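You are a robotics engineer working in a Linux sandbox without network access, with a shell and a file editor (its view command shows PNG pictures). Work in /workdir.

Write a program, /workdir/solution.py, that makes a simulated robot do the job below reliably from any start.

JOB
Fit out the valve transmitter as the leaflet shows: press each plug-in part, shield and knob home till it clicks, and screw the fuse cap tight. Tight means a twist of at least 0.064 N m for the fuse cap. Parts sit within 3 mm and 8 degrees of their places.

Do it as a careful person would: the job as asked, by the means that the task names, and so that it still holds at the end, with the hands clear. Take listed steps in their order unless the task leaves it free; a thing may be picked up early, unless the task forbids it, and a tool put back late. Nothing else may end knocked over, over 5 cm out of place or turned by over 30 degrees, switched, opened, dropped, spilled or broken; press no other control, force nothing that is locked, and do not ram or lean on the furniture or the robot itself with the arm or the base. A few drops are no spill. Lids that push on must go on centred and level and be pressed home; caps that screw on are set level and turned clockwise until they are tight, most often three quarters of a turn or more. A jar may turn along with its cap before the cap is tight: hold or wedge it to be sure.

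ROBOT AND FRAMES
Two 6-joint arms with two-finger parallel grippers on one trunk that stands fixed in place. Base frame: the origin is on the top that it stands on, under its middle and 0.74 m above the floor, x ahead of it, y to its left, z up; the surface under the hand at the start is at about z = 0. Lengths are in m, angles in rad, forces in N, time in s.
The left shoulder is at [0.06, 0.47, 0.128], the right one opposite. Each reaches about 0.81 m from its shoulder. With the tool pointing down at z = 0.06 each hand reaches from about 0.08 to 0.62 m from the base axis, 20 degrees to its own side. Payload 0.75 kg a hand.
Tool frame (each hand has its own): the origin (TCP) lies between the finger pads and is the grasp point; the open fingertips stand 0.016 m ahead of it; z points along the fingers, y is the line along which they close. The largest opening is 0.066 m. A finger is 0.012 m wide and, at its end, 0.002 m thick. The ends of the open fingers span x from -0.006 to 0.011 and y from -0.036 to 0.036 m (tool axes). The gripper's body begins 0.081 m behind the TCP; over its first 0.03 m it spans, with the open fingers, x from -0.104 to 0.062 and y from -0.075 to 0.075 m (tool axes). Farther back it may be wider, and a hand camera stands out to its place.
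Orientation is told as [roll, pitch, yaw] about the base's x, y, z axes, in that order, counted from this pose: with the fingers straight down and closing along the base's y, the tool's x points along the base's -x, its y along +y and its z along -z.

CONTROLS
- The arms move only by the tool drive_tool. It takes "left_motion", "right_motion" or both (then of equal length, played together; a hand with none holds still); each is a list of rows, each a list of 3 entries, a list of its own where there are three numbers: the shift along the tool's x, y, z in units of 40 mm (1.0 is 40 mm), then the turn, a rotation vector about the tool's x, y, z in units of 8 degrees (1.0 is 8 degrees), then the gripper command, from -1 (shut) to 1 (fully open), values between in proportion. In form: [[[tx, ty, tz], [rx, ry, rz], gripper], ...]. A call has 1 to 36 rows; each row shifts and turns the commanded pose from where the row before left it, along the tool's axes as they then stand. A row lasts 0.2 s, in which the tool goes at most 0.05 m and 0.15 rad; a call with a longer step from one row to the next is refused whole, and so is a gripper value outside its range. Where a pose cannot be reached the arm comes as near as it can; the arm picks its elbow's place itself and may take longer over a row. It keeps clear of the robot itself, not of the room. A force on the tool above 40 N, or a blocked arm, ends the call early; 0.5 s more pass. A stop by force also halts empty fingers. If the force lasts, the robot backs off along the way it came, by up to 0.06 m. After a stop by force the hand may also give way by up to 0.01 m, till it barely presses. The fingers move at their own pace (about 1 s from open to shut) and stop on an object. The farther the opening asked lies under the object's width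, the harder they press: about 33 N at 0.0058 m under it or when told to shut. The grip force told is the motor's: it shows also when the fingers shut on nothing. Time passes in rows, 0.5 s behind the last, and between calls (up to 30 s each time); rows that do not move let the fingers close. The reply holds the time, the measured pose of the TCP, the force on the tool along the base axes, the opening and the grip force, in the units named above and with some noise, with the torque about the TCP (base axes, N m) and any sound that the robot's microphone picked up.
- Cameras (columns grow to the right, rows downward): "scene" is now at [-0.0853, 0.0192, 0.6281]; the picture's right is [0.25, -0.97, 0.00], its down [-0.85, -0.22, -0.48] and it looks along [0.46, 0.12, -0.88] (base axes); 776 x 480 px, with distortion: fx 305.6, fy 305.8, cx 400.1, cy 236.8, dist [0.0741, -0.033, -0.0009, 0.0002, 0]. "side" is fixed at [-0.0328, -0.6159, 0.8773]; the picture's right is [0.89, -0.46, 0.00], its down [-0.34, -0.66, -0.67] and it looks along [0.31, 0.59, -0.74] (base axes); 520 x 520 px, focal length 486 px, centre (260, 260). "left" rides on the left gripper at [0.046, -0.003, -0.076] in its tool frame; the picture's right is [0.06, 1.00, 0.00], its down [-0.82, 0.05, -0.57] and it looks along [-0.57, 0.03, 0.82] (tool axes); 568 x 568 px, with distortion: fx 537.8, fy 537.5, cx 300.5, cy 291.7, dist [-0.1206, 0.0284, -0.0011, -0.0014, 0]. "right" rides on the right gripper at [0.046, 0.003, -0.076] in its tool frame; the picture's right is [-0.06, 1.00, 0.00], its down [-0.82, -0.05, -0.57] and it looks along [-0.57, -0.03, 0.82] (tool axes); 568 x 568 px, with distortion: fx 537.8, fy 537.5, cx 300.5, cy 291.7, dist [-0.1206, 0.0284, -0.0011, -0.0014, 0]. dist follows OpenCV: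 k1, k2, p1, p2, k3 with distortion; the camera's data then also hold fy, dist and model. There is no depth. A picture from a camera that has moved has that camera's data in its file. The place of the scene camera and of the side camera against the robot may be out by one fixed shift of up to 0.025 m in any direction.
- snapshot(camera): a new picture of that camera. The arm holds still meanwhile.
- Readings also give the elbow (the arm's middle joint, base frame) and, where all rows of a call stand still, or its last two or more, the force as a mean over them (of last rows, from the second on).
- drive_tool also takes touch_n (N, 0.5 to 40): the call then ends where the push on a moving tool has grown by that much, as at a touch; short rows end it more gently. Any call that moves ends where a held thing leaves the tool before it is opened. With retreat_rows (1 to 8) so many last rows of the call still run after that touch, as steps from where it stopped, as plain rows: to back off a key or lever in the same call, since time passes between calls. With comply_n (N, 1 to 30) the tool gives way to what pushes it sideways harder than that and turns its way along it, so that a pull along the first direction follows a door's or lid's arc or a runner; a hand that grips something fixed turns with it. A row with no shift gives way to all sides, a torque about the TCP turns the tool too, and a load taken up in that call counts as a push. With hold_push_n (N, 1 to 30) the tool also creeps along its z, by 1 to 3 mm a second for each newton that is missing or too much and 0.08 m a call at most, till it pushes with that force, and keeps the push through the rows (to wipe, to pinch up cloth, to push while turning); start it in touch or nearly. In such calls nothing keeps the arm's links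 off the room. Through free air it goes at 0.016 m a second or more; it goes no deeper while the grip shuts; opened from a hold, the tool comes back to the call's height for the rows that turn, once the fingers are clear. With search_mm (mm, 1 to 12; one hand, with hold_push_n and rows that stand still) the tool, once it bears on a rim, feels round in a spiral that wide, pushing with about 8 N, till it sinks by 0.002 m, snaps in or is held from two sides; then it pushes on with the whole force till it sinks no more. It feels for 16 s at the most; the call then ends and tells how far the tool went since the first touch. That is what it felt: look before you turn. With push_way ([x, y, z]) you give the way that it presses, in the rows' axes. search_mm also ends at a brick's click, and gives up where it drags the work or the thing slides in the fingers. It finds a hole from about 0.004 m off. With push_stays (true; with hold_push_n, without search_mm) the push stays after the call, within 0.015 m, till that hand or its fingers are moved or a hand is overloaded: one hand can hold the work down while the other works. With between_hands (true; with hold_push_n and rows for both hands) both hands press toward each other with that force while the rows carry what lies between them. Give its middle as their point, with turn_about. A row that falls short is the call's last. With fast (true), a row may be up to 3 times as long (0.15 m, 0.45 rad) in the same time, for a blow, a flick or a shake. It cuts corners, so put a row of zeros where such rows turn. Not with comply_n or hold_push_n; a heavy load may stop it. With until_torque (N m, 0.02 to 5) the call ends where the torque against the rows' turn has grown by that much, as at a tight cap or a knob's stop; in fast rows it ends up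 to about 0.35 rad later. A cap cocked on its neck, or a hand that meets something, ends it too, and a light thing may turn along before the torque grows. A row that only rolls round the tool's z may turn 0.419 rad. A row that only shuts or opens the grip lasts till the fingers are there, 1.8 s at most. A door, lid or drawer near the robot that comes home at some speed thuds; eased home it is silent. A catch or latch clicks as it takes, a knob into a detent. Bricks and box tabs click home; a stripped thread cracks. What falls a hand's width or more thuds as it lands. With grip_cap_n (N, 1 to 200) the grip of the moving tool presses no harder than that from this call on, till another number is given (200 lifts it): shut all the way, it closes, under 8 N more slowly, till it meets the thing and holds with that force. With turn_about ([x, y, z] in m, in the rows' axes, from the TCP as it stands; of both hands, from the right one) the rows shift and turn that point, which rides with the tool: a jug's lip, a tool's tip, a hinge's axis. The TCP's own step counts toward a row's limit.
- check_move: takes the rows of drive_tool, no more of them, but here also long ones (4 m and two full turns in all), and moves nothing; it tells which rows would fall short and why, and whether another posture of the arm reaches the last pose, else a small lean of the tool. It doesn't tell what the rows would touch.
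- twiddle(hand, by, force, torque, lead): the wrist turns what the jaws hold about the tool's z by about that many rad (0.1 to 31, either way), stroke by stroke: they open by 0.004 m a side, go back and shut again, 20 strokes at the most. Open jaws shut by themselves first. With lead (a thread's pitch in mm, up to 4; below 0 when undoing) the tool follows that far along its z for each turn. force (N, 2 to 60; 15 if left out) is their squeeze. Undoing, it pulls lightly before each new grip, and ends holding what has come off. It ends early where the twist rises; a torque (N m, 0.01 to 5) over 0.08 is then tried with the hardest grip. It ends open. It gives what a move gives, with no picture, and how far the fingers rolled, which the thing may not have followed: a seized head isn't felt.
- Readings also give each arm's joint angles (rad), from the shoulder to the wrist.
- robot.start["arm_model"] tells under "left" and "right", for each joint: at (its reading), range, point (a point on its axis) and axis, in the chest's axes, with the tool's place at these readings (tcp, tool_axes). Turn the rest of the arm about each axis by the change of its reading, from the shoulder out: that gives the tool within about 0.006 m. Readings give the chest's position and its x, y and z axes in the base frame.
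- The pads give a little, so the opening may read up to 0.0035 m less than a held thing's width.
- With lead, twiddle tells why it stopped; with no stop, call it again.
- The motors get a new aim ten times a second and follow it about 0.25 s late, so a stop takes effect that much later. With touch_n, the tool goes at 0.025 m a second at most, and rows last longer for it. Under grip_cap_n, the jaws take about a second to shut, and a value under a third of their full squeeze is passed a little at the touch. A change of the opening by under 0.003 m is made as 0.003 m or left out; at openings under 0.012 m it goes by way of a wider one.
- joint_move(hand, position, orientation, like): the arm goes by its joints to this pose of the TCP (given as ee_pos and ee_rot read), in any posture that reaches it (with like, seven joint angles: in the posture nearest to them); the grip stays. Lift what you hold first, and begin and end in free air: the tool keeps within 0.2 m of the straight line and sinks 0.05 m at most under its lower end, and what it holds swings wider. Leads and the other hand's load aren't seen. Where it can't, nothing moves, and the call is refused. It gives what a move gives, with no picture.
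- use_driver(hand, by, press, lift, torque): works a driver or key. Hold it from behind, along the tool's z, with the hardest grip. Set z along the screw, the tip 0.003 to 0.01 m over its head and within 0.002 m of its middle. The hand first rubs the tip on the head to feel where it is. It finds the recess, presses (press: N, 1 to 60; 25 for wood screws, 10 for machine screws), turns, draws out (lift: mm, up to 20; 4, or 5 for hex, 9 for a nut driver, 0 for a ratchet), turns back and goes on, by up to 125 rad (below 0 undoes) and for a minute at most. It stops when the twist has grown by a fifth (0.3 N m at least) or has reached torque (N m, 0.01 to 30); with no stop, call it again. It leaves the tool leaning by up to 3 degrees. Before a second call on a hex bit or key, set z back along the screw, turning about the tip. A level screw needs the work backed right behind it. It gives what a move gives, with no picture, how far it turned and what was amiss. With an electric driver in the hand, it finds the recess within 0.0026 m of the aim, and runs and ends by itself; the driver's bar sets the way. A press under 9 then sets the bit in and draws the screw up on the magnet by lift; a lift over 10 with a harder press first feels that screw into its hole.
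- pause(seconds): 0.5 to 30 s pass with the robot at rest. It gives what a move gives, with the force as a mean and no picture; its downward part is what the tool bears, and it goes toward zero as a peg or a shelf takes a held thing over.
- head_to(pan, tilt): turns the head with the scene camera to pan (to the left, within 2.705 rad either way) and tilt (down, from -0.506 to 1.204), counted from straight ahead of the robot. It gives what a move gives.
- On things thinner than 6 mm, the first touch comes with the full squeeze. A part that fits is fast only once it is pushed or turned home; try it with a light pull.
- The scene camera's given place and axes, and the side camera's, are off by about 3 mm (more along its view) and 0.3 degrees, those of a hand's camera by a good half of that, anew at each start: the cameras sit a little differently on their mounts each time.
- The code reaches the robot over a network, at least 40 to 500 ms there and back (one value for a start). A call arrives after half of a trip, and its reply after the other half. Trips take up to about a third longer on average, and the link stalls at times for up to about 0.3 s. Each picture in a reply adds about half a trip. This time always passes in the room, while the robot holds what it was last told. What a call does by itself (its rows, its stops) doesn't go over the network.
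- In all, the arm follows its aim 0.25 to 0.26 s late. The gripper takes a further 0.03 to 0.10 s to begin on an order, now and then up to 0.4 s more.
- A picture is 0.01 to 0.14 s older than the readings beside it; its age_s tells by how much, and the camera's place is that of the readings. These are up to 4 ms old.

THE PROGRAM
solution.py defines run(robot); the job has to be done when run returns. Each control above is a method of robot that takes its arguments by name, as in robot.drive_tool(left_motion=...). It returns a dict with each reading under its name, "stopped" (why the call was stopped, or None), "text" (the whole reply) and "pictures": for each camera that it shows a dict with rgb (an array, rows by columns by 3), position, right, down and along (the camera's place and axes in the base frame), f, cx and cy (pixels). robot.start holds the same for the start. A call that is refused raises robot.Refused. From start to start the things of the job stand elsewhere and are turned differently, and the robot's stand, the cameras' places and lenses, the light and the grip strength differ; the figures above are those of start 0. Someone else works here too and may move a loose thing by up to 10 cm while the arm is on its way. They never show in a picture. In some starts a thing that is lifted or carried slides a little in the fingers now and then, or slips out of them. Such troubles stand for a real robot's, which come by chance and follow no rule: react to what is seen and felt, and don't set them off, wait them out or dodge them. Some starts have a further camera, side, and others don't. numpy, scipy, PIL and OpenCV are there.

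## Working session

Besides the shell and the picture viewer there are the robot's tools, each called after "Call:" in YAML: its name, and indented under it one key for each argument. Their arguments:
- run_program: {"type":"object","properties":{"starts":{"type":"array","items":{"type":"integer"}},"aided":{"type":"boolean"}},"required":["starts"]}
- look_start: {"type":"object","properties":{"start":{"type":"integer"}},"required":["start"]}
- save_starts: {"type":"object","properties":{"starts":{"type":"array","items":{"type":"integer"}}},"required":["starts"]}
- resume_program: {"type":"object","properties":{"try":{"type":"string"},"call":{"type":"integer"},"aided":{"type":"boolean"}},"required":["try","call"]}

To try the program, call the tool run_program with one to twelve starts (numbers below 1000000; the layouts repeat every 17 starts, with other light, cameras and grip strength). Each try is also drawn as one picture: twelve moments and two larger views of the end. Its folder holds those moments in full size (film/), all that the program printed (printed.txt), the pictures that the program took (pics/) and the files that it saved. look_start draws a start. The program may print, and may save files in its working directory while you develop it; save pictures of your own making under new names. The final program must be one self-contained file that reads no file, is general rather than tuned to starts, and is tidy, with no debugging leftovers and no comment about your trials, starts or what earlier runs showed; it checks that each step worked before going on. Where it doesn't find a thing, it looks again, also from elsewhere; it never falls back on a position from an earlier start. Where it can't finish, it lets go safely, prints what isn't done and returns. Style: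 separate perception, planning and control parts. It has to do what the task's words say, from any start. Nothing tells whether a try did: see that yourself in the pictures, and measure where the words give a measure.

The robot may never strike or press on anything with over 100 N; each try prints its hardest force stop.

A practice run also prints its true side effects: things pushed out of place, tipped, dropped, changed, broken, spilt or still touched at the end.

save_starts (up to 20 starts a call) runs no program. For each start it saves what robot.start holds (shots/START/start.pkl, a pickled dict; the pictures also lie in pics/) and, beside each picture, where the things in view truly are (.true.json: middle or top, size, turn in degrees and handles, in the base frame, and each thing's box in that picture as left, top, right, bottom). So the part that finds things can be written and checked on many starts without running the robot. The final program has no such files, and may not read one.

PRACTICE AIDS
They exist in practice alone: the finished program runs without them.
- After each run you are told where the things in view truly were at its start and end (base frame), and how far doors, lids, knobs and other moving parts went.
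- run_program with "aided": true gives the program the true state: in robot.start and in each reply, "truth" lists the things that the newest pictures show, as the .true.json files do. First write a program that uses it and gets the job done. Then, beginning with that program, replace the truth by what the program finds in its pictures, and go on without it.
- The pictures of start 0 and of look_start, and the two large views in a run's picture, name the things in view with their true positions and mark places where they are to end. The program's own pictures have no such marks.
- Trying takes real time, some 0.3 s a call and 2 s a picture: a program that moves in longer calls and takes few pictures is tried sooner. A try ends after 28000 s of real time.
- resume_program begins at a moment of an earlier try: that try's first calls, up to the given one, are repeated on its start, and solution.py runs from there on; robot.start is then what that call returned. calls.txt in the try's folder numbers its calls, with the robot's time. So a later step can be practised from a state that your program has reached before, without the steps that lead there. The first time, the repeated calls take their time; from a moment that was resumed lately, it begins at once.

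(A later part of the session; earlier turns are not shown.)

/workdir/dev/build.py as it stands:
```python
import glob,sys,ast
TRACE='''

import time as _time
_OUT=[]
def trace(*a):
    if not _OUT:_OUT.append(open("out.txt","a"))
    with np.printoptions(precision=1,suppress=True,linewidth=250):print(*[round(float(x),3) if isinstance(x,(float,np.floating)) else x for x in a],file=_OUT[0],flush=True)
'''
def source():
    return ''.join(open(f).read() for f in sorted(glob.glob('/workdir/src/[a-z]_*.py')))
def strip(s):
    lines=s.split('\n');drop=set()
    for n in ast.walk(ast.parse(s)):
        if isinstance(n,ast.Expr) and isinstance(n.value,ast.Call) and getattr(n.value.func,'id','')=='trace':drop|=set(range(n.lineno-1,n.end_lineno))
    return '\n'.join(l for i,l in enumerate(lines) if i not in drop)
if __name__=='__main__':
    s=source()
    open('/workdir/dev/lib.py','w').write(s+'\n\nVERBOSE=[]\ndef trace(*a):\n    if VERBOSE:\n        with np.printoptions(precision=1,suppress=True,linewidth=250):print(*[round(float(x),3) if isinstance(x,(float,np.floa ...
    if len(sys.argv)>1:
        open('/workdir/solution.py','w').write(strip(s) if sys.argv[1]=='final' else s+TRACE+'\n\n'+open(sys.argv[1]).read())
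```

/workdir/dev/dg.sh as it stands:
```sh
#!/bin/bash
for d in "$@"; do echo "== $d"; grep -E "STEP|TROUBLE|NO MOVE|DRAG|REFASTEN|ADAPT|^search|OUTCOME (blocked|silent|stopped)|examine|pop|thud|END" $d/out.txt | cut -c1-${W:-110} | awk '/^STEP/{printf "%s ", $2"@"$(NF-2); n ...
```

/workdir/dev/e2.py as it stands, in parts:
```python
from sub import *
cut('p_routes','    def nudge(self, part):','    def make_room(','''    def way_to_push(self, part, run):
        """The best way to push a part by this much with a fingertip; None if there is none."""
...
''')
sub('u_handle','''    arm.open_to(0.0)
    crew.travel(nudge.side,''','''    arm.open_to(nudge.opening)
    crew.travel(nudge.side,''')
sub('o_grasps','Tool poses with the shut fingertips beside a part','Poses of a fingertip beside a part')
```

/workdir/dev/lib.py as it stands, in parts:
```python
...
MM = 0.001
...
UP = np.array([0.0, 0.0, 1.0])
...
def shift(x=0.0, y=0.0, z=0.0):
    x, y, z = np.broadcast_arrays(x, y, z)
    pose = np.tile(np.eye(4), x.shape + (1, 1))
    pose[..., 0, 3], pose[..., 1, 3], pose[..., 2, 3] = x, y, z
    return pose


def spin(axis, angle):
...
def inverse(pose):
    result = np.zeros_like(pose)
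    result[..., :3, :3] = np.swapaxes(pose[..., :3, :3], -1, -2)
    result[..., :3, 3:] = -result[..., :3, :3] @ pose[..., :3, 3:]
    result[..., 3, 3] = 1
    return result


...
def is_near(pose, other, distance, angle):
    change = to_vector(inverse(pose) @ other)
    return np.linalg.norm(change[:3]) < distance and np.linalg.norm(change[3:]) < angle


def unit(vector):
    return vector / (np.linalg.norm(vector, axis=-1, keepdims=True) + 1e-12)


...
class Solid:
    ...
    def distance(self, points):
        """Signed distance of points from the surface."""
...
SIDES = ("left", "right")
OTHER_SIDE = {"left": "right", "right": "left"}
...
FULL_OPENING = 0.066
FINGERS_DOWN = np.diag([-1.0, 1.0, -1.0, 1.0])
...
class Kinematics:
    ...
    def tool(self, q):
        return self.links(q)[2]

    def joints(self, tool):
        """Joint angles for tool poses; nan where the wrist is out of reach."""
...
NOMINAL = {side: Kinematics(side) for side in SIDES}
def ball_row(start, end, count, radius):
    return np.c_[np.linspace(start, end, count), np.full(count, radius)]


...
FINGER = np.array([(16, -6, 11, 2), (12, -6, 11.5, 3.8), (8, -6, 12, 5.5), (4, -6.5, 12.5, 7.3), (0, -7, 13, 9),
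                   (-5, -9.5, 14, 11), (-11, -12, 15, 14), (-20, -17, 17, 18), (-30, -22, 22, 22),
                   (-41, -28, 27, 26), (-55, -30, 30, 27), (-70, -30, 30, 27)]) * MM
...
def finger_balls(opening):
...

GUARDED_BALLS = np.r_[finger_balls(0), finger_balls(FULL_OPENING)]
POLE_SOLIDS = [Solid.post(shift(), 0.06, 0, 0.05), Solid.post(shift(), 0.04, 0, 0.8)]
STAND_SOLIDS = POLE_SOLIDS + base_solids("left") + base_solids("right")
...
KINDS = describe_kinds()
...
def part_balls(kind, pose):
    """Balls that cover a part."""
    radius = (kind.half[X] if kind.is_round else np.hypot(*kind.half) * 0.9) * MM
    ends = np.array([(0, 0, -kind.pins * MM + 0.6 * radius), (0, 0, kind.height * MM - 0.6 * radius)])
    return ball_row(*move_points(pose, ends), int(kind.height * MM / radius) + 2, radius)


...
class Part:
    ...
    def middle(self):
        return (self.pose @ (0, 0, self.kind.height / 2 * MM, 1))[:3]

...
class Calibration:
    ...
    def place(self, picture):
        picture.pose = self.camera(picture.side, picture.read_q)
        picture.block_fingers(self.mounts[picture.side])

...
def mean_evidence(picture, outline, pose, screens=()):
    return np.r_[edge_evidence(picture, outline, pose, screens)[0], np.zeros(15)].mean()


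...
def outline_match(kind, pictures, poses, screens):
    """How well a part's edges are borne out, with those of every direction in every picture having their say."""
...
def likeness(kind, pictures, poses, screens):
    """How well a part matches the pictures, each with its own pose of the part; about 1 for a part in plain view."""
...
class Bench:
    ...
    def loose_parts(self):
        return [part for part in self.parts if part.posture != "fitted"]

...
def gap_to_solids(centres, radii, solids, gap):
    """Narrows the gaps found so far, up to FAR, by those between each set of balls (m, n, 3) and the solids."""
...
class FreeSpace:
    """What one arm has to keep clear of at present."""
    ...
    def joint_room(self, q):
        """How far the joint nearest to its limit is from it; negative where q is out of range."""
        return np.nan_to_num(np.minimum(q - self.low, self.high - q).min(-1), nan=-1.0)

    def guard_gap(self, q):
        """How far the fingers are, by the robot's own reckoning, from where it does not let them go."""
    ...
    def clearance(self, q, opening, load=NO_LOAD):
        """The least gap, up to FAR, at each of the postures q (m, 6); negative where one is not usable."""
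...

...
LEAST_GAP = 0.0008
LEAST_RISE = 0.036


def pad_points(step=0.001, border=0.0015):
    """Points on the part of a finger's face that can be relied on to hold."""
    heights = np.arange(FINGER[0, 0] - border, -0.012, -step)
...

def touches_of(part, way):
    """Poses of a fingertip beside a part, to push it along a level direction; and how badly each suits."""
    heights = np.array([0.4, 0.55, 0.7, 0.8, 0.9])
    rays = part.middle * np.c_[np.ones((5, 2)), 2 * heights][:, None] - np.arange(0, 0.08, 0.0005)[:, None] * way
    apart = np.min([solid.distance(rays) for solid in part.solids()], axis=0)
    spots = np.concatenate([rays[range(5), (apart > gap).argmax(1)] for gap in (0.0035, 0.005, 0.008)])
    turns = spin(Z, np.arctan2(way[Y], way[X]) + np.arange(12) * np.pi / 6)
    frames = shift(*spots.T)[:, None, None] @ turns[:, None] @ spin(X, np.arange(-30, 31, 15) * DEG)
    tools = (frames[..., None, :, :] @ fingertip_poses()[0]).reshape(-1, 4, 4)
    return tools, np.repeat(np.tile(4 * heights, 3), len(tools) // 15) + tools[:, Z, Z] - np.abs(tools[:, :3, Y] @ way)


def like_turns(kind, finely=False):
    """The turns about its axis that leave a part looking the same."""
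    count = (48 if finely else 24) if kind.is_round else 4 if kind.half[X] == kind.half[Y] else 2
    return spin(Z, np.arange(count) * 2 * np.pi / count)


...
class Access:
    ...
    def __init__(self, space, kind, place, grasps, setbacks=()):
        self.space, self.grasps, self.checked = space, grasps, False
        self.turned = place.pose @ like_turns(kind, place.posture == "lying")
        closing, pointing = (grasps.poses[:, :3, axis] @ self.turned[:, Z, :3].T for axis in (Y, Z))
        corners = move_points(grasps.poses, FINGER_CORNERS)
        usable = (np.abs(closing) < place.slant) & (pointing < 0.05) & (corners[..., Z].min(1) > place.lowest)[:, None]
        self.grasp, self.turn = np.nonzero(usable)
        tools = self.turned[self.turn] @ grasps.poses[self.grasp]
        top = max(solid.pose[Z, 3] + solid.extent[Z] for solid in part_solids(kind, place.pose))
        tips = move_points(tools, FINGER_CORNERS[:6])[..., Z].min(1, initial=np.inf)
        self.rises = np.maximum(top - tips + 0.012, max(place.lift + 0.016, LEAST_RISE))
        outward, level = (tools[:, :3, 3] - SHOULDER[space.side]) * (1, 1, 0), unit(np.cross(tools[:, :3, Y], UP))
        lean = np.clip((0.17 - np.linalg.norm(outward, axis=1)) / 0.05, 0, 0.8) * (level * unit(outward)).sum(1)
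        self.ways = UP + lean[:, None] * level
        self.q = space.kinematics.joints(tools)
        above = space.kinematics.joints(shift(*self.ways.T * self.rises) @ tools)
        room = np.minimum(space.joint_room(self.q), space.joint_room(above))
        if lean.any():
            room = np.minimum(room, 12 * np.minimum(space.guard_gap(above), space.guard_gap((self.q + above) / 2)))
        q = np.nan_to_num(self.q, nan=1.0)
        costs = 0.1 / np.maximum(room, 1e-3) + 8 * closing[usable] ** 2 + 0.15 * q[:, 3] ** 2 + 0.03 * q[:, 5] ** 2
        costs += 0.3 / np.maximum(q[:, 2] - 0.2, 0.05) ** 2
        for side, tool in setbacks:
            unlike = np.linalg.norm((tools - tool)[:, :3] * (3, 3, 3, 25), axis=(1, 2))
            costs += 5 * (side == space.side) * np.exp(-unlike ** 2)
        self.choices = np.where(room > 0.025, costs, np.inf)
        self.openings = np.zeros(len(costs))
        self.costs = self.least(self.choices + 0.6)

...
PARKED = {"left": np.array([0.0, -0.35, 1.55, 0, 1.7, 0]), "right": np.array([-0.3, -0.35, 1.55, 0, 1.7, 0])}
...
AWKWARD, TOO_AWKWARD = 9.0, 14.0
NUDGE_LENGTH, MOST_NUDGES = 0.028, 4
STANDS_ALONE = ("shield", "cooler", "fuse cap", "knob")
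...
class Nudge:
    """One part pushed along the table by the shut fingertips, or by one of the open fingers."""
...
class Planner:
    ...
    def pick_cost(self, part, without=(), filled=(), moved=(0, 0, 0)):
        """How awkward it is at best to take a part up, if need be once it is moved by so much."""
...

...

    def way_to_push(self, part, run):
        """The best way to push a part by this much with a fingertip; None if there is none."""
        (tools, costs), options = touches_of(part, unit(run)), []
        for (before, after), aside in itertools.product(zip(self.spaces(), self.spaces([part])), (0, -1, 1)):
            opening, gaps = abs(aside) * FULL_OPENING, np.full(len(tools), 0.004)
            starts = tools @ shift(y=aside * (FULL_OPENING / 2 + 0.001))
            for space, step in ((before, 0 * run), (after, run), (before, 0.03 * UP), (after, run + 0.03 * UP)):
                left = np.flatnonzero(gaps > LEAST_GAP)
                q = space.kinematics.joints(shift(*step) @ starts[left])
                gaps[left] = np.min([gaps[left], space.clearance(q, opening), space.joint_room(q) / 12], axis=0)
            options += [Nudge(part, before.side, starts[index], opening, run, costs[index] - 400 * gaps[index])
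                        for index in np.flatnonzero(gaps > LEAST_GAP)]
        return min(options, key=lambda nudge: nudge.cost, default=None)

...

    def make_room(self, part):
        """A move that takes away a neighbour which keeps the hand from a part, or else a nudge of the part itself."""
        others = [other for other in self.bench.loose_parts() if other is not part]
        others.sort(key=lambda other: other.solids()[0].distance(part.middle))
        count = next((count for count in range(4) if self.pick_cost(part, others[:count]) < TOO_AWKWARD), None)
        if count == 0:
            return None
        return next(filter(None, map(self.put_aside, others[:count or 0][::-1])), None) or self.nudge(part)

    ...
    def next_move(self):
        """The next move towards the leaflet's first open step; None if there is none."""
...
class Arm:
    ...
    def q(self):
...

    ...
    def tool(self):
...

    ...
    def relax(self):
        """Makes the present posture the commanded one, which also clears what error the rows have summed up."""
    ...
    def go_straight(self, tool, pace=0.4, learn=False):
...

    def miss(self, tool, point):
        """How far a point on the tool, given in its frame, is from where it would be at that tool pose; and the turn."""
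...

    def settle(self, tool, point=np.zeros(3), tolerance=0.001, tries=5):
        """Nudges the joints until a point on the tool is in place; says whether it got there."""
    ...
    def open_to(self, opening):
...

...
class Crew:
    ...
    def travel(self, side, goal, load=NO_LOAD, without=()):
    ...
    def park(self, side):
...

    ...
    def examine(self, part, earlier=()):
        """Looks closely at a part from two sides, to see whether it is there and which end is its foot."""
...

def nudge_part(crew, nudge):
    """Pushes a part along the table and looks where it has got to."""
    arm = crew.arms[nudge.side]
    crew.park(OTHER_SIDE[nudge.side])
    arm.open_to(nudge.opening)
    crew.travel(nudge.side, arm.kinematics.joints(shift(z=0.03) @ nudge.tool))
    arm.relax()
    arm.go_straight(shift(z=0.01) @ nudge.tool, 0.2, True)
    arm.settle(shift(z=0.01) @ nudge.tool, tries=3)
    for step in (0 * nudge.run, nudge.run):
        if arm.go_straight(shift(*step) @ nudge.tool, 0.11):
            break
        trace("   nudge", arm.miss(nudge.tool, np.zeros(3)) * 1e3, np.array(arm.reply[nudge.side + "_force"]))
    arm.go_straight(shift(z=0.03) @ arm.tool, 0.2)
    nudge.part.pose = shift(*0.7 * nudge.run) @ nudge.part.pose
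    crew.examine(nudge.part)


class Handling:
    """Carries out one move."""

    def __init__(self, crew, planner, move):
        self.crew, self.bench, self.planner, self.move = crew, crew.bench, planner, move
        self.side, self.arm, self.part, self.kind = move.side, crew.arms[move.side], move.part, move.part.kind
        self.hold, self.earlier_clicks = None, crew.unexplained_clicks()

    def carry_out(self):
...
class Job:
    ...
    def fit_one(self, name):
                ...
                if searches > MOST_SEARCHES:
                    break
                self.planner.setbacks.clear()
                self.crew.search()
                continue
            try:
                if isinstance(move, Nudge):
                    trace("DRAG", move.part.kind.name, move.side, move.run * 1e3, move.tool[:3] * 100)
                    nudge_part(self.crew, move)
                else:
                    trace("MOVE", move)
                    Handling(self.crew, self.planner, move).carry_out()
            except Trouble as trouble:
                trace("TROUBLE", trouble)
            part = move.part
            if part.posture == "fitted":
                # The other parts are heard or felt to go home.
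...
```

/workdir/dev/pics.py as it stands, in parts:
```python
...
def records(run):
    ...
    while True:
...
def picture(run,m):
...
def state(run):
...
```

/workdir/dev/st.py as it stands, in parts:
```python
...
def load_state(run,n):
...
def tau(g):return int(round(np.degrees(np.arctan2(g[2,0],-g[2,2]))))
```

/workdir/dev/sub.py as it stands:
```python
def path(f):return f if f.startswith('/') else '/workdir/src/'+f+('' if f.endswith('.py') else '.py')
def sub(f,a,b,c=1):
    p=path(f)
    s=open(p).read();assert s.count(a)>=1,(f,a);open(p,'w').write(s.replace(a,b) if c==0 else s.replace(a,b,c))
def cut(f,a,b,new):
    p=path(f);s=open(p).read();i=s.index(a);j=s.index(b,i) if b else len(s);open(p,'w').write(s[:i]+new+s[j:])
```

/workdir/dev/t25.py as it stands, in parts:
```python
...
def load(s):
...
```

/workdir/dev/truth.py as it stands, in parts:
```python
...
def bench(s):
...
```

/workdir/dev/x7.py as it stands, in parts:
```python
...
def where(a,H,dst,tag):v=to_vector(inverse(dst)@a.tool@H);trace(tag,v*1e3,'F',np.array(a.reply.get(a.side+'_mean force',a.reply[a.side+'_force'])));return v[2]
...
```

```bash
cd /workdir/dev && export OMP_NUM_THREADS=1 && cat > t51.py <<'EOF'
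from lib import *
import pickle,glob
from scipy.optimize import minimize
np.set_printoptions(precision=1,suppress=True,linewidth=200)
D=[d for f in sorted(glob.glob('/workdir/runs/03[68]_*/q.pkl')) for d in pickle.load(open(f,'rb')) if 'joint' not in d[3] and 'another posture' not in d[3]]
K=NOMINAL['left'];Q=np.array([d[0] for d in D]);ok=np.array([d[3].startswith('every') for d in D])
sp=FreeSpace(K,np.zeros(6),0.0,[],PARKED['right']);G=sp.guard_gap(Q)*1e3
if __name__=='__main__':
  print(len(D),ok.mean())
  for lo in range(-8,14,2):
    k=(G>lo)&(G<=(lo+2 if lo<12 else 99));print(lo,k.sum(),ok[k].mean().round(2))
  bad=np.flatnonzero(~ok&(G>2))
  for i in bad[np.argsort(-G[bad])][:25]:
    T=K.tool(Q[i]);c=inverse(T)@(.06,.47,.057,1);c2=inverse(T)@(.06,.47,.13,1);print(G[i].round(1),round(D[i][1]*1e3,1),(T[:3,3]*1e3-(60,470,0)).round(),(c[:3]*1e3).round(),(c2[:3]*1e3).round(),Q[i].round(1),D[i][3].split('short by')[1][:22])
EOF
python t51.py
```

```text
3036 0.658102766798419
-8 131 0.11
-6 273 0.11
-4 260 0.32
-2 267 0.61
0 324 0.8
2 307 0.9
4 327 0.91
6 306 0.93
8 196 0.94
10 52 0.94
12 358 0.99
23.0 1.7 [  -4. -184.   56.] [-138.  110.  -52.] [-92. 148. -94.] [-0.7 -0.   2.6 -0.8  1.3 -1.2]  0.008 m and 0.052 rad
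22.9 2.7 [190.  53.  34.] [-153. -106.  -69.] [-114. -150. -113.] [-0.5  0.   2.6  0.9  1.2  1.3]  0.01 m and 0.07 rad; 
16.0 3.0 [ -19. -195.   70.] [ 73. 166. -74.] [ 118.  124. -112.] [-0.8 -0.1  2.7 -0.9  1.3  0.2]  0.004 m and 0.017 rad
12.3 4.0 [ -70. -173.   39.] [145. -76. -92.] [ 105. -105. -146.] [-1.1 -0.3  2.8 -0.9  1.   1.8]  0.033 m and 0.175 rad
11.7 1.8 [194. -32.  19.] [ -42. -186.  -62.] [ -14. -185. -130.] [-0.6 -0.2  2.7  0.6  0.8  1.1]  0.005 m and 0.035 rad
11.2 66.0 [  50. -176.   16.] [ 51. 177. -40.] [  81.  170. -106.] [-0.9 -0.1  2.6 -0.5  0.9 -0.6]  0.013 m and 0.017 rad
10.3 -0.3 [200.  -1.  19.] [ -4. 183. -90.] [  21.  166. -156.] [ 0.4 -0.3  2.8 -0.7  0.7 -0.8]  0.015 m and 0.175 rad
9.4 -2.9 [ -49. -130.   18.] [136.  48. -15.] [167.   3. -64.] [-1.2  0.1  2.6 -0.5  1.2  0.7]  0.006 m and 0.017 rad
8.8 -1.2 [  99. -171.   55.] [  4. 186. -66.] [  51.  167. -119.] [-0.3 -0.2  2.7 -0.8  1.1 -0.4]  0.006 m and 0.052 rad
8.8 1.4 [ -16. -152.   67.] [-27. 148.  31.] [ 20. 162. -24.] [-1.1 -0.1  2.5 -0.5  1.4 -0.8]  0.013 m and 0.035 rad
8.8 11.4 [ -16. -148.   44.] [-41. 137.  44.] [  9. 172.   3.] [-1.1  0.2  2.4 -0.4  1.5 -0.9]  0.013 m and 0.052 rad
8.7 1.1 [180.  45.  21.] [ -30. -180.  -48.] [ -11. -178. -119.] [-0.  -0.3  2.7  0.4  0.8  1.2]  0.005 m and 0.017 rad
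8.6 -0.9 [191. -54.  19.] [  36. -179.  -86.] [  11. -166. -154.] [ 0.1 -0.3  2.8 -0.6  0.7  2.1]  0.015 m and 0.087 rad
8.4 -2.8 [  60. -181.   27.] [ -80. -161.  -71.] [ -74. -146. -142.] [-1.2 -0.4  2.8 -0.   0.6  2.1]  0.006 m and 0.07 rad;
8.4 -1.4 [   3. -153.   38.] [-115.  103.   -1.] [-104.  128.  -69.] [-1.2 -0.3  2.6 -0.3  1.1 -1.8]  0.02 m and 0.105 rad;
8.3 20.0 [  -2. -157.   45.] [ -33. -153.   17.] [ -65. -159.  -49.] [-1.2 -0.2  2.6 -0.3  1.2  2.4]  0.058 m and 0.559 rad
8.3 8.4 [184.  25.  45.] [  2. 184. -28.] [ 53. 180. -80.] [ 0.8 -0.1  2.6 -0.7  1.2 -0.5]  0.005 m and 0.052 rad
8.1 6.6 [ -19. -146.   28.] [  41. -138.   42.] [  -5. -179.    3.] [-1.1  0.3  2.4 -0.4  1.4  2.2]  0.023 m and 0.192 rad
7.7 6.3 [189. -62.  26.] [ 11. 188. -72.] [ -33.  180. -130.] [-1.  -0.1  2.7  0.8  1.  -2.6]  0.014 m and 0.157 rad
7.6 3.5 [197.   1.  22.] [  36. -180.  -81.] [  87. -162. -130.] [-0.8  0.   2.7  0.9  1.1  0.1]  0.013 m and 0.087 rad
7.6 -2.8 [186.  28.  17.] [ 152.   58. -102.] [ 132.   41. -170.] [ 0.3 -0.5  2.9 -0.4  0.4  0.1]  0.007 m and 0.035 rad
7.6 -1.2 [196.  22.  40.] [  -8. -181.  -80.] [  46. -169. -128.] [-0.7 -0.1  2.7  0.9  1.1  0.3]  0.014 m and 0.087 rad
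7.4 -1.7 [  14. -188.   25.] [-47. 173. -66.] [   3.  179. -120.] [-0.8 -0.1  2.7 -0.8  1.  -0.7]  0.017 m and 0.087 rad
7.3 42.0 [  39. -163.   21.] [-114.  119.  -46.] [-108.  120. -119.] [-1.2 -0.4  2.7 -0.1  0.8 -2.2]  0.067 m and 0.314 rad
7.3 1.7 [ -18. -144.   78.] [ 89. 113.  28.] [114.  96. -38.] [-1.2 -0.4  2.6 -0.4  1.3 -0.2]  0.006 m and 0.017 rad
```

```bash
cd /workdir/dev && export OMP_NUM_THREADS=1 && cat > t52.py <<'EOF'
from t51 import *
T=K.tool(Q);T[:,:3,3]-=(.06,.47,0);T[:,:3,3]*=1e3
W=spin(Z,-Q[:,0])@T
def box(P,a,b,zc,h):return np.linalg.norm(np.maximum(np.abs(P-(0,0,zc))-np.abs((a,b,h)),0),axis=-1)
H0=np.array([(2,35,10,6),(2,38,-5,10),(-8,42,-25,14),(8,42,-25,14),(-17,46,-52,14),(17,46,-52,14),(0,66,-87,22),(50,0,-85,20),(-85,10,-115,28)],float)
def gap(p,each=False):
    H=p[10:].reshape(-1,4);H=np.r_[H,H*(1,-1,1,1)]
    c,w=(np.einsum('nij,kj->nki',M[:,:3,:3],H[:,:3])+M[:,None,:3,3] for M in (T,W))
    g=np.stack([box(c,*p[:4])-p[4],box(w,*p[5:9])-p[9]],-1)-H[:,3,None]
    return g if each else g.min((1,2))
p0=np.r_[37,27,57,0,72.5, 10,10,130,30,75,H0.ravel()]
s=np.where(ok,1,-1)
def f(p,t):
    pr=1/(1+np.exp(np.clip(-gap(p)/t,-50,50)));pr=0.002+pr*0.978
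    return -np.log(np.where(ok,pr,1-pr)).sum()+((p-p0)**2).sum()/400
p=p0
for t in (2,1,.6):
    R=minimize(f,p,args=(t,),method='L-BFGS-B',options=dict(maxiter=120,eps=.05));p=R.x;g=gap(p)
    print(t,round(R.fun,1),((g>0)!=ok).sum(),flush=True)
print(p[:10]);print(p[10:].reshape(-1,4))
for lo in range(-4,12,2):
    k=(g>lo)&(g<=(lo+2 if lo<10 else 999));print(lo,k.sum(),ok[k].mean().round(2))
e=gap(p,True);n=len(H0);i=e.reshape(len(e),-1).argmin(1)[np.abs(g)<4];print(np.bincount(i//2%n*2+i%2,minlength=2*n).reshape(-1,2).T)
pickle.dump(p,open('/workdir/tmp/guard.pkl','wb'))
EOF
timeout 550 python t52.py
```

```text
2 768.7 292
1 770.6 283
0.6 853.3 280
[ 30.4  21.5  56.    0.8  75.1  -0.5   7.7 122.5  22.5  61. ]
[[   2.9   31.6    8.6   13.3]
 [   2.2   37.    -5.4    8.9]
 [ -17.1   52.6  -18.7    4.1]
 [  14.4   47.2   -9.8    5.3]
 [ -20.4   49.6  -46.9   15. ]
 [  20.    56.4  -48.9   11.5]
 [  -0.7   63.7  -99.7   26.5]
 [  48.8   -0.   -85.    15.1]
 [ -83.8   10.5 -120.1   23.2]]
-4 231 0.08
-2 273 0.27
0 310 0.67
2 287 0.88
4 290 0.95
6 302 0.95
8 263 0.99
10 608 1.0
[[546   0 100 146  52 189  50  16   2]
 [  0   0   0   0   0   0   0   0   0]]
```

```bash
cd /workdir/dev && export OMP_NUM_THREADS=1 OPENBLAS_NUM_THREADS=1 && cat > e3.py <<'EOF'
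from sub import *
cut('o_grasps','def touches_of(part, way):','def like_turns(','''def touches_of(part, run, choices, aside):
    """Tool poses with a fingertip beside a part that is to be pushed; aside is which open finger it is, 0 for shut ones."""
    height, gap, askew, turn, roll, tilt = choices.T
    ways = spin(Z, askew)[:, :3, :3] @ unit(run)
    spots = part.middle * (1, 1, 0) + 2 * part.middle[Z] * height[:, None] * UP - 0.08 * ways
    for _ in range(8):
        spots += ways * (np.min([solid.distance(spots) for solid in part.solids()], axis=0) - gap)[:, None]
    tip = shift(FINGER[0, 1:3].mean(), aside * (FULL_OPENING + FINGER[0, 3]) / 2, FINGER[0, 0])
    return shift(*spots.T) @ spin(Z, turn) @ spin(X, roll) @ spin(Y, tilt) @ FINGERS_DOWN @ inverse(tip)


def setback_costs(side, tools, setbacks):
    """What speaks against tool poses that are like those at which something went wrong."""
    unlike = [np.linalg.norm((tools - tool)[:, :3] * (3, 3, 3, 25), axis=(1, 2)) for its_side, tool in setbacks if its_side == side]
    return 5 * np.exp(-np.square(unlike)).sum(0)


''')
cut('o_grasps','        for side, tool in setbacks:','        self.choices = np.where(room','')
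sub('o_grasps','costs += 0.3 / np.maximum(q[:, 2] - 0.2, 0.05) ** 2','costs += 0.3 / np.maximum(q[:, 2] - 0.2, 0.05) ** 2 + setback_costs(space.side, tools, setbacks)')
sub('o_grasps','LEAST_RISE = 0.036\n','''LEAST_RISE = 0.036
# How a fingertip may be set beside a part, least and most: its height as a share of the part's, the gap between them,
# how far it is off the line of the push, and the tool's turn, roll and tilt.
TOUCH_RANGE = np.array([(0.3, 0.002, -0.3, -np.pi, -0.7, -1.0), (0.85, 0.008, 0.3, np.pi, 0.7, 1.0)])
''')
cut('p_routes','    def way_to_push(self, part, run):','    def make_room(','''    def push_costs(self, spaces, tools, run, opening):
        """How badly it suits to set the fingers down at each of the tool poses and push; above TIGHT_PUSH if not at all."""
        before, after = spaces
        gaps, guard_gaps = np.full(len(tools), 0.003), np.full(len(tools), 0.009)
        for space, step in ((before, 0 * UP), (after, run), (before, 0.015 * UP), (before, 0.03 * UP), (after, run + 0.03 * UP)):
            left = np.flatnonzero(gaps > -0.006)
            q = space.kinematics.joints(shift(*step) @ tools[left])
            gaps[left] = np.min([gaps[left], space.clearance(q, opening), space.joint_room(q) / 12], axis=0)
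            guard_gaps[left] = np.minimum(guard_gaps[left], space.guard_gap(np.nan_to_num(q)))
        costs = 6 - 700 * gaps - 400 * guard_gaps + 0.5 * tools[:, Z, Z] + setback_costs(before.side, tools, self.setbacks)
        return costs + TIGHT_PUSH * (gaps < LEAST_GAP)

    def ways_to_push(self, part, run):
        """For each arm and fingertip, the best way to push a part by this much that a narrowing search finds."""
        random, (least, most) = np.random.default_rng(0), TOUCH_RANGE
        for spaces, aside in itertools.product(zip(self.spaces(), self.spaces([part])), (0, -1, 1)):
            choices, opening = random.uniform(least, most, (4000, 6)), abs(aside) * FULL_OPENING
            for spread in (0.12, 0.07, 0.04, 0.02):
                tools = touches_of(part, run, choices, aside)
                costs = self.push_costs(spaces, tools, run, opening) + choices[:, :3] ** 2 @ (3, 1e4, 8)
                best = np.argsort(costs)[:16]
                choices = np.clip(random.normal(np.repeat(choices[best], 30, 0), spread * np.minimum(most - least, 2)), least, most)
            if costs.min() < TIGHT_PUSH:
                yield Nudge(part, spaces[0].side, tools[best[0]], opening, run, costs.min())

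    def nudge(self, part):
        """A way to push a part to where it is easier to take up; None if there is none."""
        self.nudges[part.kind.name] += 1
        if part.posture == "racked" or self.nudges[part.kind.name] > MOST_NUDGES:
            return None
        runs = NUDGE_LENGTH * spin(Z, np.arange(16) * np.pi / 8)[:, :3, X]
        balls, solids = part_balls(part.kind, part.pose), self.bench.solids([part]) + STAND_SOLIDS
        now, soon, then = (gap_to_solids(balls[:, :3] + share * runs[:, None], balls[:, 3], solids, np.ones(16))
                           for share in (0, 0.3, 1))
        outlooks = {index: min(self.pick_cost(part, moved=0.8 * runs[index]), 2 * TOO_AWKWARD) / 3 - 30 * (soon + then)[index]
                    for index in np.flatnonzero(np.minimum(soon, then) > np.minimum(now, 0.004) - 0.001)}
        best, least = None, np.inf
        for index in sorted(outlooks, key=outlooks.get):
            for nudge in self.ways_to_push(part, runs[index]) if outlooks[index] + 1.5 < least else ():
                if outlooks[index] + nudge.cost < least:
                    best, least = nudge, outlooks[index] + nudge.cost
        return best

''')
sub('p_routes','NUDGE_LENGTH, MOST_NUDGES = 0.028, 4','NUDGE_LENGTH, MOST_NUDGES, TIGHT_PUSH = 0.032, 7, 20.0')
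sub('b_robot','GUARDED_BALLS = np.r_[finger_balls(0), finger_balls(FULL_OPENING)]','GUARDED_BALLS = np.r_[finger_balls(0), finger_balls(FULL_OPENING), ball_row((0, -0.064, -0.1), (0, 0.064, -0.1), 2, 0.021)]')
cut('u_handle','def nudge_part(crew, nudge):','class Handling:','''def nudge_part(crew, planner, nudge):
    """Pushes a part along the table and looks where it has got to."""
    arm, hover = crew.arms[nudge.side], shift(z=0.012) @ nudge.tool
    planner.setbacks.append((nudge.side, nudge.tool))
    crew.park(OTHER_SIDE[nudge.side])
    arm.open_to(nudge.opening)
    crew.travel(nudge.side, arm.kinematics.joints(shift(z=0.03) @ nudge.tool))
    arm.relax()
    arm.go_straight(hover, 0.2, True)
    arm.settle(hover, tries=3)
    for step in (0 * nudge.run, nudge.run) if is_near(arm.tool, hover, 0.004, 0.05) else ():
        if arm.go_straight(shift(*step) @ nudge.tool, 0.11):
            break
        trace("   nudge", arm.miss(nudge.tool, np.zeros(3)) * 1e3, np.array(arm.reply[nudge.side + "_force"]))
    share = np.clip(arm.miss(nudge.tool, np.zeros(3))[:3] @ nudge.run / NUDGE_LENGTH ** 2 - 0.2, 0, 1)
    arm.go_straight(shift(z=0.03) @ arm.tool, 0.2)
    nudge.part.pose = shift(*share * nudge.run) @ nudge.part.pose
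    crew.examine(nudge.part)


''')
sub('w_job','nudge_part(self.crew, move)','nudge_part(self.crew, self.planner, move)')
EOF
python e3.py && python build.py && cat > t53.py <<'EOF'
from st import *
b,pl,d=load_state(sys.argv[1],int(sys.argv[2]))
if len(sys.argv)>3:
    p=min(b.loose_parts(),key=lambda p:np.linalg.norm(p.middle[:2]*1e3-np.array(sys.argv[3:5],float)))
    for o in b.loose_parts():
        if o is not p and o.kind is p.kind:b.parts.remove(o)
for _ in range(3):
    t0=time.time();m=pl.next_move()
    if isinstance(m,Nudge):
        q=b.calibration.kinematics[m.side].joints(m.tool);sp=pl.spaces()[SIDES.index(m.side)]
        print('NUDGE',(m.run*1e3).round(),m.opening,round(m.cost,1),m.tool[:3].round(3).tolist(),q,sp.guard_gap(q[None])*1e3,sp.clearance(q[None],m.opening)*1e3,round(time.time()-t0));m.part.pose=shift(*.75*m.run)@m.part.pose
    else:
        print(m and (m.part.kind.name,m.part.middle,tau(m.grasp),m.place.posture,m.cost,m.pick_cost),round(time.time()-t0));break
EOF
(python t53.py 037_start39 4 & python t53.py 035_start22 4; wait); (python t53.py 035_start21 7 & python t53.py 037_start48 4; wait)
```

```text
NUDGE [-23. -23.   0.] 0.066 1.6 [[-0.043, 0.675, -0.737, 0.022], [0.835, 0.43, 0.344, 0.331], [0.549, -0.6, -0.582, 0.036]] [-1.089  0.132  2.535 -0.529  1.348  0.54 ] [11.414] [2.712] 69
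('cooler', array([0.001, 0.328, 0.009]), -55, 'fitted', np.float64(16.590259823630472), np.float64(7.987767052941047)) 13
NUDGE [-23. -23.   0.] 0.066 1.5 [[0.054, 0.713, -0.699, 0.021], [0.876, 0.302, 0.376, 0.337], [0.48, -0.632, -0.608, 0.037]] [-1.124  0.096  2.545 -0.5    1.344  0.626] [12.175] [2.904] 69
('cooler', array([0.001, 0.329, 0.009]), -55, 'fitted', np.float64(17.23876228261456), np.float64(8.636580459210204)) 13
('cooler', array([0.175, 0.432, 0.009]), 30, 'fitted', np.float64(12.809803541608204), np.float64(4.026457426867573)) 11
NUDGE [ 12. -30.   0.] 0.066 2.5 [[-0.982, -0.112, 0.152, 0.275], [-0.12, 0.992, -0.042, -0.356], [-0.146, -0.06, -0.987, 0.037]] [ 0.593 -0.188  2.502 -0.177  0.739  0.601] [40.] [2.35] 51
('small valve', array([ 0.285, -0.356,  0.011]), -75, 'fitted', np.float64(12.439443124289204), np.float64(3.056308029296913)) 19
```

```bash
cd /workdir/dev && export OMP_NUM_THREADS=1 OPENBLAS_NUM_THREADS=1; cat > t54.py <<'EOF'
from st import *
import glob,os
from collections import defaultdict
NAMES={'coil':'tank coil','cooler':'anode cooler','fuse':'cartridge fuse','relay':'antenna relay','shield':'valve shield'}
def held(run):
    """(picture, kind, tool, pose before (tool frame), pose after, tag, truth error)"""
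    c,_=pics.state(run);prev=None;kinds={}
    moves=[(int(l.split()[1][1:]),' '.join(l.split('[')[0].split()[3:])) for l in open(f'/workdir/runs/{run}/out.txt') if l.startswith('MOVE')]
    for m,tag,poses,name,T in pics.records(run):
        if tag not in('ref','held'):continue
        p=pics.picture(run,m)
        if p is None:continue
        side=m['side'];tool=c.kinematics[side].tool(m['read_q']+c.offsets[side]);kind=KINDS[name];W=poses[0];err=None
        if T:
            TT=T['things'] if isinstance(T,dict) else T;cc=(W@(0,0,(kind.height-kind.pins)/2*MM,1))[:3];n=NAMES.get(name,name)
            L=[t for t in TT if n in t['name'] and np.linalg.norm(t['centre']-cc)<0.05]
            if L:t=min(L,key=lambda t:np.linalg.norm(t['centre']-cc));err=(np.linalg.norm(t['centre']-cc)*1e3,abs((t.get('tilt') or 0)-np.degrees(np.arccos(W[2,2]))))
        yield p,kind,tool,prev,W,tag,err
        prev=(p,tool,W)
if __name__=='__main__':
  S=defaultdict(list)
  for run in sys.argv[1:]:
    for p,kind,tool,prev,W,tag,err in held(run):
        l=likeness(kind,[p],[W],());e=mean_evidence(p,kind.outline,W);o=outline_match(kind,[p],[W],())
        if err and (err[0]>12 or err[1]>6):print(run,p.n,kind.name,'WRONG',round(l,2),round(e,2),round(o,2),np.round(err))
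        else:S[kind.name].append((l,e,o))
  for k,v in S.items():
    v=np.array(v);print(k,len(v),*[np.percentile(v[:,i],[0,5,25,50]).round(2) for i in range(3)])
EOF
python t54.py 037_start48 037_start38 037_start25 037_start26 037_start28 035_start27 035_start21 035_start22
```

```text
037_start48 611 relay WRONG 0.48 0.54 0.46 [29. 66.]
037_start48 614 relay WRONG 0.44 0.51 0.48 [20. 71.]
037_start48 617 relay WRONG 0.21 0.47 0.35 [20. 71.]
037_start26 519 shield WRONG 0.47 0.67 0.61 [  3. 180.]
037_start26 526 shield WRONG 0.65 0.73 0.66 [  3. 178.]
037_start26 535 shield WRONG 0.14 0.67 0.6 [  2. 173.]
037_start26 537 shield WRONG 0.15 0.69 0.62 [  2. 179.]
037_start26 623 relay WRONG 0.01 0.05 0.05 [26. 78.]
035_start27 371 small valve WRONG 0.68 0.39 0.35 [5. 6.]
035_start27 373 small valve WRONG 0.56 0.31 0.28 [4. 7.]
035_start21 578 shield WRONG 0.53 0.65 0.55 [  1. 179.]
035_start21 586 shield WRONG 0.53 0.68 0.57 [  1. 177.]
035_start21 593 shield WRONG 0.5 0.7 0.59 [  1. 177.]
035_start21 601 shield WRONG 0.57 0.69 0.58 [  2. 176.]
035_start21 607 shield WRONG 0.47 0.69 0.58 [  1. 178.]
035_start21 615 shield WRONG 0.53 0.63 0.51 [  2. 174.]
035_start21 621 shield WRONG 0.74 0.64 0.51 [1. 8.]
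coil 34 [0.13 0.3  0.49 0.6 ] [0.35 0.39 0.44 0.49] [0.3  0.34 0.39 0.42]
output valve 63 [0.15 0.48 0.62 0.72] [0.48 0.51 0.54 0.57] [0.42 0.47 0.51 0.54]
cooler 48 [0.21 0.27 0.39 0.57] [0.26 0.29 0.37 0.42] [0.19 0.22 0.3  0.35]
small valve 96 [0.23 0.38 0.57 0.75] [0.19 0.26 0.37 0.44] [0.17 0.23 0.32 0.39]
shield 107 [0.   0.21 0.39 0.55] [0.43 0.56 0.64 0.69] [0.31 0.43 0.55 0.61]
relay 45 [0.   0.   0.22 0.32] [0.5  0.51 0.61 0.66] [0.37 0.41 0.49 0.56]
fuse 21 [0.   0.   0.41 0.51] [0.36 0.36 0.46 0.52] [0.23 0.27 0.4  0.46]
fuse cap 21 [0.22 0.27 0.32 0.36] [0.38 0.4  0.43 0.47] [0.28 0.3  0.33 0.38]
red crystal 59 [0.01 0.02 0.16 0.36] [0.28 0.34 0.41 0.48] [0.07 0.25 0.3  0.36]
yellow crystal 48 [0.13 0.14 0.28 0.4 ] [0.32 0.35 0.44 0.47] [0.12 0.26 0.32 0.35]
blue crystal 52 [0.16 0.22 0.32 0.39] [0.32 0.37 0.45 0.48] [0.23 0.27 0.33 0.36]
knob 50 [0.05 0.12 0.24 0.36] [0.02 0.17 0.41 0.48] [0.03 0.14 0.35 0.39]
```

```bash
cd /workdir/dev && export OMP_NUM_THREADS=1 OPENBLAS_NUM_THREADS=1 && cat ../src/c_outline.py | sed -n 1,100p; cat ../src/n_views.py | sed -n 1,100p
```

```text
# ======================================================================
# Outlines: the edges that a thing shows to a camera (built in mm)
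# ======================================================================

def shares(count):
    return (np.arange(count) + 1) / (count + 1)


class Outline:
    """Sample points on sharp edges, round flanks and bevels, and the bodies that hide them."""

    def __init__(self):
        self.edges = np.zeros((0, 6))
        self.flanks = np.zeros((0, 5))
        self.bevels = np.zeros((0, 13))
        self.tubes = np.zeros((0, 6))
        self.boxes = np.zeros((0, 2, 3))

    def circle(self, x, y, z, radius, count=24):
        angle = (np.arange(count) + 0.5) * 2 * np.pi / count
        c, s, zero = np.cos(angle), np.sin(angle), np.zeros(count)
        self.edges = np.r_[self.edges, np.c_[np.c_[x + radius * c, y + radius * s, z + zero] * MM, -s, c, zero]]

    def line(self, start, end, count):
        run = np.subtract(end, start)
        points = (start + shares(count)[:, None] * run) * MM
        self.edges = np.r_[self.edges, np.c_[points, np.tile(unit(run), (count, 1))]]

    def rectangle(self, x, y, z, half_x, half_y, spacing=4):
        for sign in (-1, 1):
            self.line((x - half_x, y + sign * half_y, z), (x + half_x, y + sign * half_y, z), int(2 * half_x / spacing))
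            self.line((x + sign * half_x, y - half_y, z), (x + sign * half_x, y + half_y, z), int(2 * half_y / spacing))

    def flank(self, x, y, lower, upper, count):
        """The side of a cone between two (radius, height) pairs."""
        (r0, z0), (r1, z1) = lower, upper
        rows = [np.r_[np.array([x, y, z0 + t * (z1 - z0), r0 + t * (r1 - r0)]) * MM, (r1 - r0) / (z1 - z0)]
                for t in shares(count)]
        self.flanks = np.r_[self.flanks, rows]

    def tube(self, x, y, bottom, top, inner, outer):
        self.tubes = np.r_[self.tubes, [np.array([x, y, bottom, top, inner, outer]) * MM]]

    def box(self, low, high):
        self.boxes = np.r_[self.boxes, [np.array([low, high]) * MM]]

    def block(self, low, high, radius, spacing):
        """A box with rounded edges."""
        low, high, axes, rows = np.array(low, float), np.array(high, float), np.eye(3), []
        self.box(low + 0.3 * radius, high - 0.3 * radius)
        for k, a, b in itertools.product(range(3), (-1, 1), (-1, 1)):
            first, second = a * axes[(k + 1) % 3], b * axes[(k + 2) % 3]
            for t in shares(int((high[k] - low[k]) / spacing)):
                point = (low + high) / 2 + (first + second) * ((high - low) / 2 - radius)
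                point[k] = low[k] + t * (high[k] - low[k])
                rows.append(np.r_[point * MM, axes[k], first, second, radius * MM])
        self.bevels = np.r_[self.bevels, rows]

    def seen_from(self, eye):
        """Points and directions of the edges that are in sight from a place in the thing's frame."""
        points, directions = [self.edges[:, :3]], [self.edges[:, 3:]]
        x, y, z, radius, slope = self.flanks.T
        grazing = (radius + slope * (eye[Z] - z)) / (np.hypot(eye[X] - x, eye[Y] - y) + 1e-9)
        for sign in (-1, 1):
            angle = np.arctan2(eye[Y] - y, eye[X] - x) + sign * np.arccos(np.clip(grazing, -1, 1))
            c, s, shows = np.cos(angle), np.sin(angle), np.abs(grazing) < 1
            points.append(np.c_[x + radius * c, y + radius * s, z][shows])
            directions.append(np.c_[slope * c, slope * s, np.ones(len(c))][shows])
        centre, along, first, second, radius = np.split(self.bevels, [3, 6, 9, 12], axis=1)
        normal = unit(np.cross(along, eye - centre))
        normal *= np.sign((normal * (first + second)).sum(1))[:, None]
        shows = ((normal * first).sum(1) > 0) & ((normal * second).sum(1) > 0)
        points = np.concatenate(points + [(centre + radius * normal)[shows]])
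        directions = np.concatenate(directions + [along[shows]])
        shows = ~self.hides(points, eye)
        return points[shows], directions[shows]

    def hides(self, points, eye, slack=0.15 * MM):
        """Which points lie behind this thing; a negative slack counts near misses too."""
        ray = eye - points
        ray[np.abs(ray) < 1e-9] = 1e-9
        hidden = np.zeros(len(points), bool)
        if len(self.tubes):
            x, y, bottom, top, inner, outer = self.tubes.T
            px, py, pz = points[:, :1] - x, points[:, 1:2] - y, points[:, 2:]
            dx, dy, dz = ray[:, :1], ray[:, 1:2], ray[:, 2:]
            a, b = (bottom + slack - pz) / dz, (top - slack - pz) / dz
            enter, leave = np.maximum(np.minimum(a, b), 0), np.minimum(np.maximum(a, b), 1)
            nearest = np.clip(-(px * dx + py * dy) / (dx * dx + dy * dy), enter, leave)
            least, at_entry, at_exit = (np.hypot(px + t * dx, py + t * dy) for t in (nearest, enter, leave))
            in_wall = (least < outer - slack) & (np.maximum(at_entry, at_exit) > inner + slack)
            hidden |= ((leave > enter) & in_wall).any(1)
        if len(self.boxes):
            a = (self.boxes[:, 0] + slack - points[:, None]) / ray[:, None]
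            b = (self.boxes[:, 1] - slack - points[:, None]) / ray[:, None]
            hidden |= (np.maximum(np.minimum(a, b).max(2), 0) < np.minimum(np.maximum(a, b).min(2), 1)).any(1)
        return hidden


# ======================================================================
# Planning: where to look from
# ======================================================================

def camera_ring(target, distances, tilts, bearings=12, rolls=12):
    """Camera poses that look at a target from above and from all round."""
    grid = np.meshgrid(distances, np.array(tilts) * DEG, np.arange(bearings) * 2 * np.pi / bearings,
                       np.arange(rolls) * 2 * np.pi / rolls)
    distance, tilt, bearing, roll = (column.ravel() for column in grid)
    cameras = shift(*target) @ spin(Z, bearing) @ spin(Y, tilt) @ shift(z=distance) @ spin(X, np.pi) @ spin(Z, roll)
    return cameras[(tilt > 0) | (bearing == 0)]


def reachable_views(space, mount, cameras):
    """Those cameras that the arm can safely take up, and its postures for them."""
    q = space.kinematics.joints(cameras @ inverse(mount))
    usable = space.joint_room(q) > 0.04
    usable[usable] = space.clearance(q[usable], FULL_OPENING) > 0.015
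    return cameras[usable], q[usable]


def nearest_first(start, postures):
    """The postures in an order that makes for a short tour."""
    left, tour = list(postures), []
    while left:
        start = left.pop(int(np.argmin([joint_distance(start, q) for q in left])))
        tour.append(start)
    return tour


def calibration_views(space, mount, chassis, count, taken):
    """Views of the chassis in postures that differ as much as may be."""
    rings = [camera_ring((chassis @ (0, y, 0, 1))[:3], (0.2, 0.26), (15, 35, 50)) for y in (-0.04, 0.04)]
    postures = reachable_views(space, mount, np.concatenate(rings))[1]
    chosen = list(taken)
    for _ in range(min(count, len(postures))):
        unlike = np.linalg.norm((postures[:, None] - chosen) * (2, 1, 1, 1, 1, 0.7), axis=2).min(1)
        chosen.append(postures[unlike.argmax()])
    return chosen[len(taken):]


def in_sight(picture, cameras, points, screens):
    """For each camera pose, which points it would show well; the picture lends its lens and finger mask."""
    seen = move_points(inverse(cameras), points)
    pixels = picture.pixels(seen)
    shows = seen[..., Z] > 0.05
    for step in ((0, 0), (-22, 0), (22, 0), (0, 22), (0, -22)):
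        shows &= picture.shows(pixels + step)
    eyes = cameras[:, :3, 3]
    shows &= unit(eyes[:, None] - points)[..., Z] > np.cos(42 * DEG)
    for row, eye in zip(shows, eyes):
        row[row] = ~screened(points[row], eye, screens, 6 * MM)
    return shows


def covering_views(views, sights, wanted, least_gain):
    """Picks views, (camera, item) pairs, until each point is in sight as often as wanted, as far as that goes."""
    wanted, sights, chosen = wanted.copy(), sights.copy(), []
    eyes = np.array([camera[:3, 3] for camera, _ in views])
    while len(views):
        gain = sights @ np.maximum(wanted, 0) ** 2
        best = gain.argmax()
        if gain[best] < least_gain:
            break
        chosen.append(views[best][1])
        wanted -= sights[best]
        sights[np.linalg.norm(eyes - eyes[best], axis=1) < 0.07] &= ~sights[best]
    return chosen


def close_view(spaces, mounts, point, direction, screens, postures):
    """The side and posture for a close look at a point, as nearly as may be from a direction; None if there is none."""
    cameras = camera_ring(point, (0.13, 0.18), (10, 25, 40, 55), 16)
    facing = unit(cameras[:, :3, 3] - point) @ direction
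    cameras = cameras[facing > 0.3]
    eyes = np.unique(cameras[:, :3, 3].round(6), axis=0)
    hidden = np.array([eye for eye in eyes if screened(point[None], eye, screens, 0.004)[0]]).reshape(-1, 3)
    cameras = cameras[np.linalg.norm(cameras[:, None, :3, 3] - hidden, axis=2).min(1, initial=1) > 0.001]
    options = []
    for space in spaces:
        for camera, q in zip(*reachable_views(space, mounts[space.side], cameras)):
            ray = camera[:3, 3] - point
            merit = unit(ray) @ direction - 2 * np.linalg.norm(ray) - 0.03 * joint_distance(q, postures[space.side])
            options.append((merit, space.side, q))
    return max(options, key=lambda option: option[0])[1:] if options else None


def view_before_grasp(space, mount, tool, rise, point, least_opening):
    """A posture near a grasp from which the hand's camera sees a point, and the opening to have there; or None."""
    steps = [(rise, 0), (rise, 0.03), (0.02, 0.04), (0.02, 0.07), (0.005, 0.06), (rise + 0.03, 0.05)]
    tools = np.array([shift(z=up) @ tool @ shift(z=-back) for up, back in steps])
    seen = unit(move_points(inverse(tools @ mount), point[None])[:, 0])
    q = space.kinematics.joints(tools)
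    for least_facing, opening in itertools.product(np.cos([17 * DEG, 25 * DEG]), (FULL_OPENING, least_opening)):
        usable = (seen[:, Z] > least_facing) & (space.joint_room(q) > 0.02) & (space.clearance(q, opening) > 0.006)
        if usable.any():
            return q[usable.argmax()], opening
    return None
```

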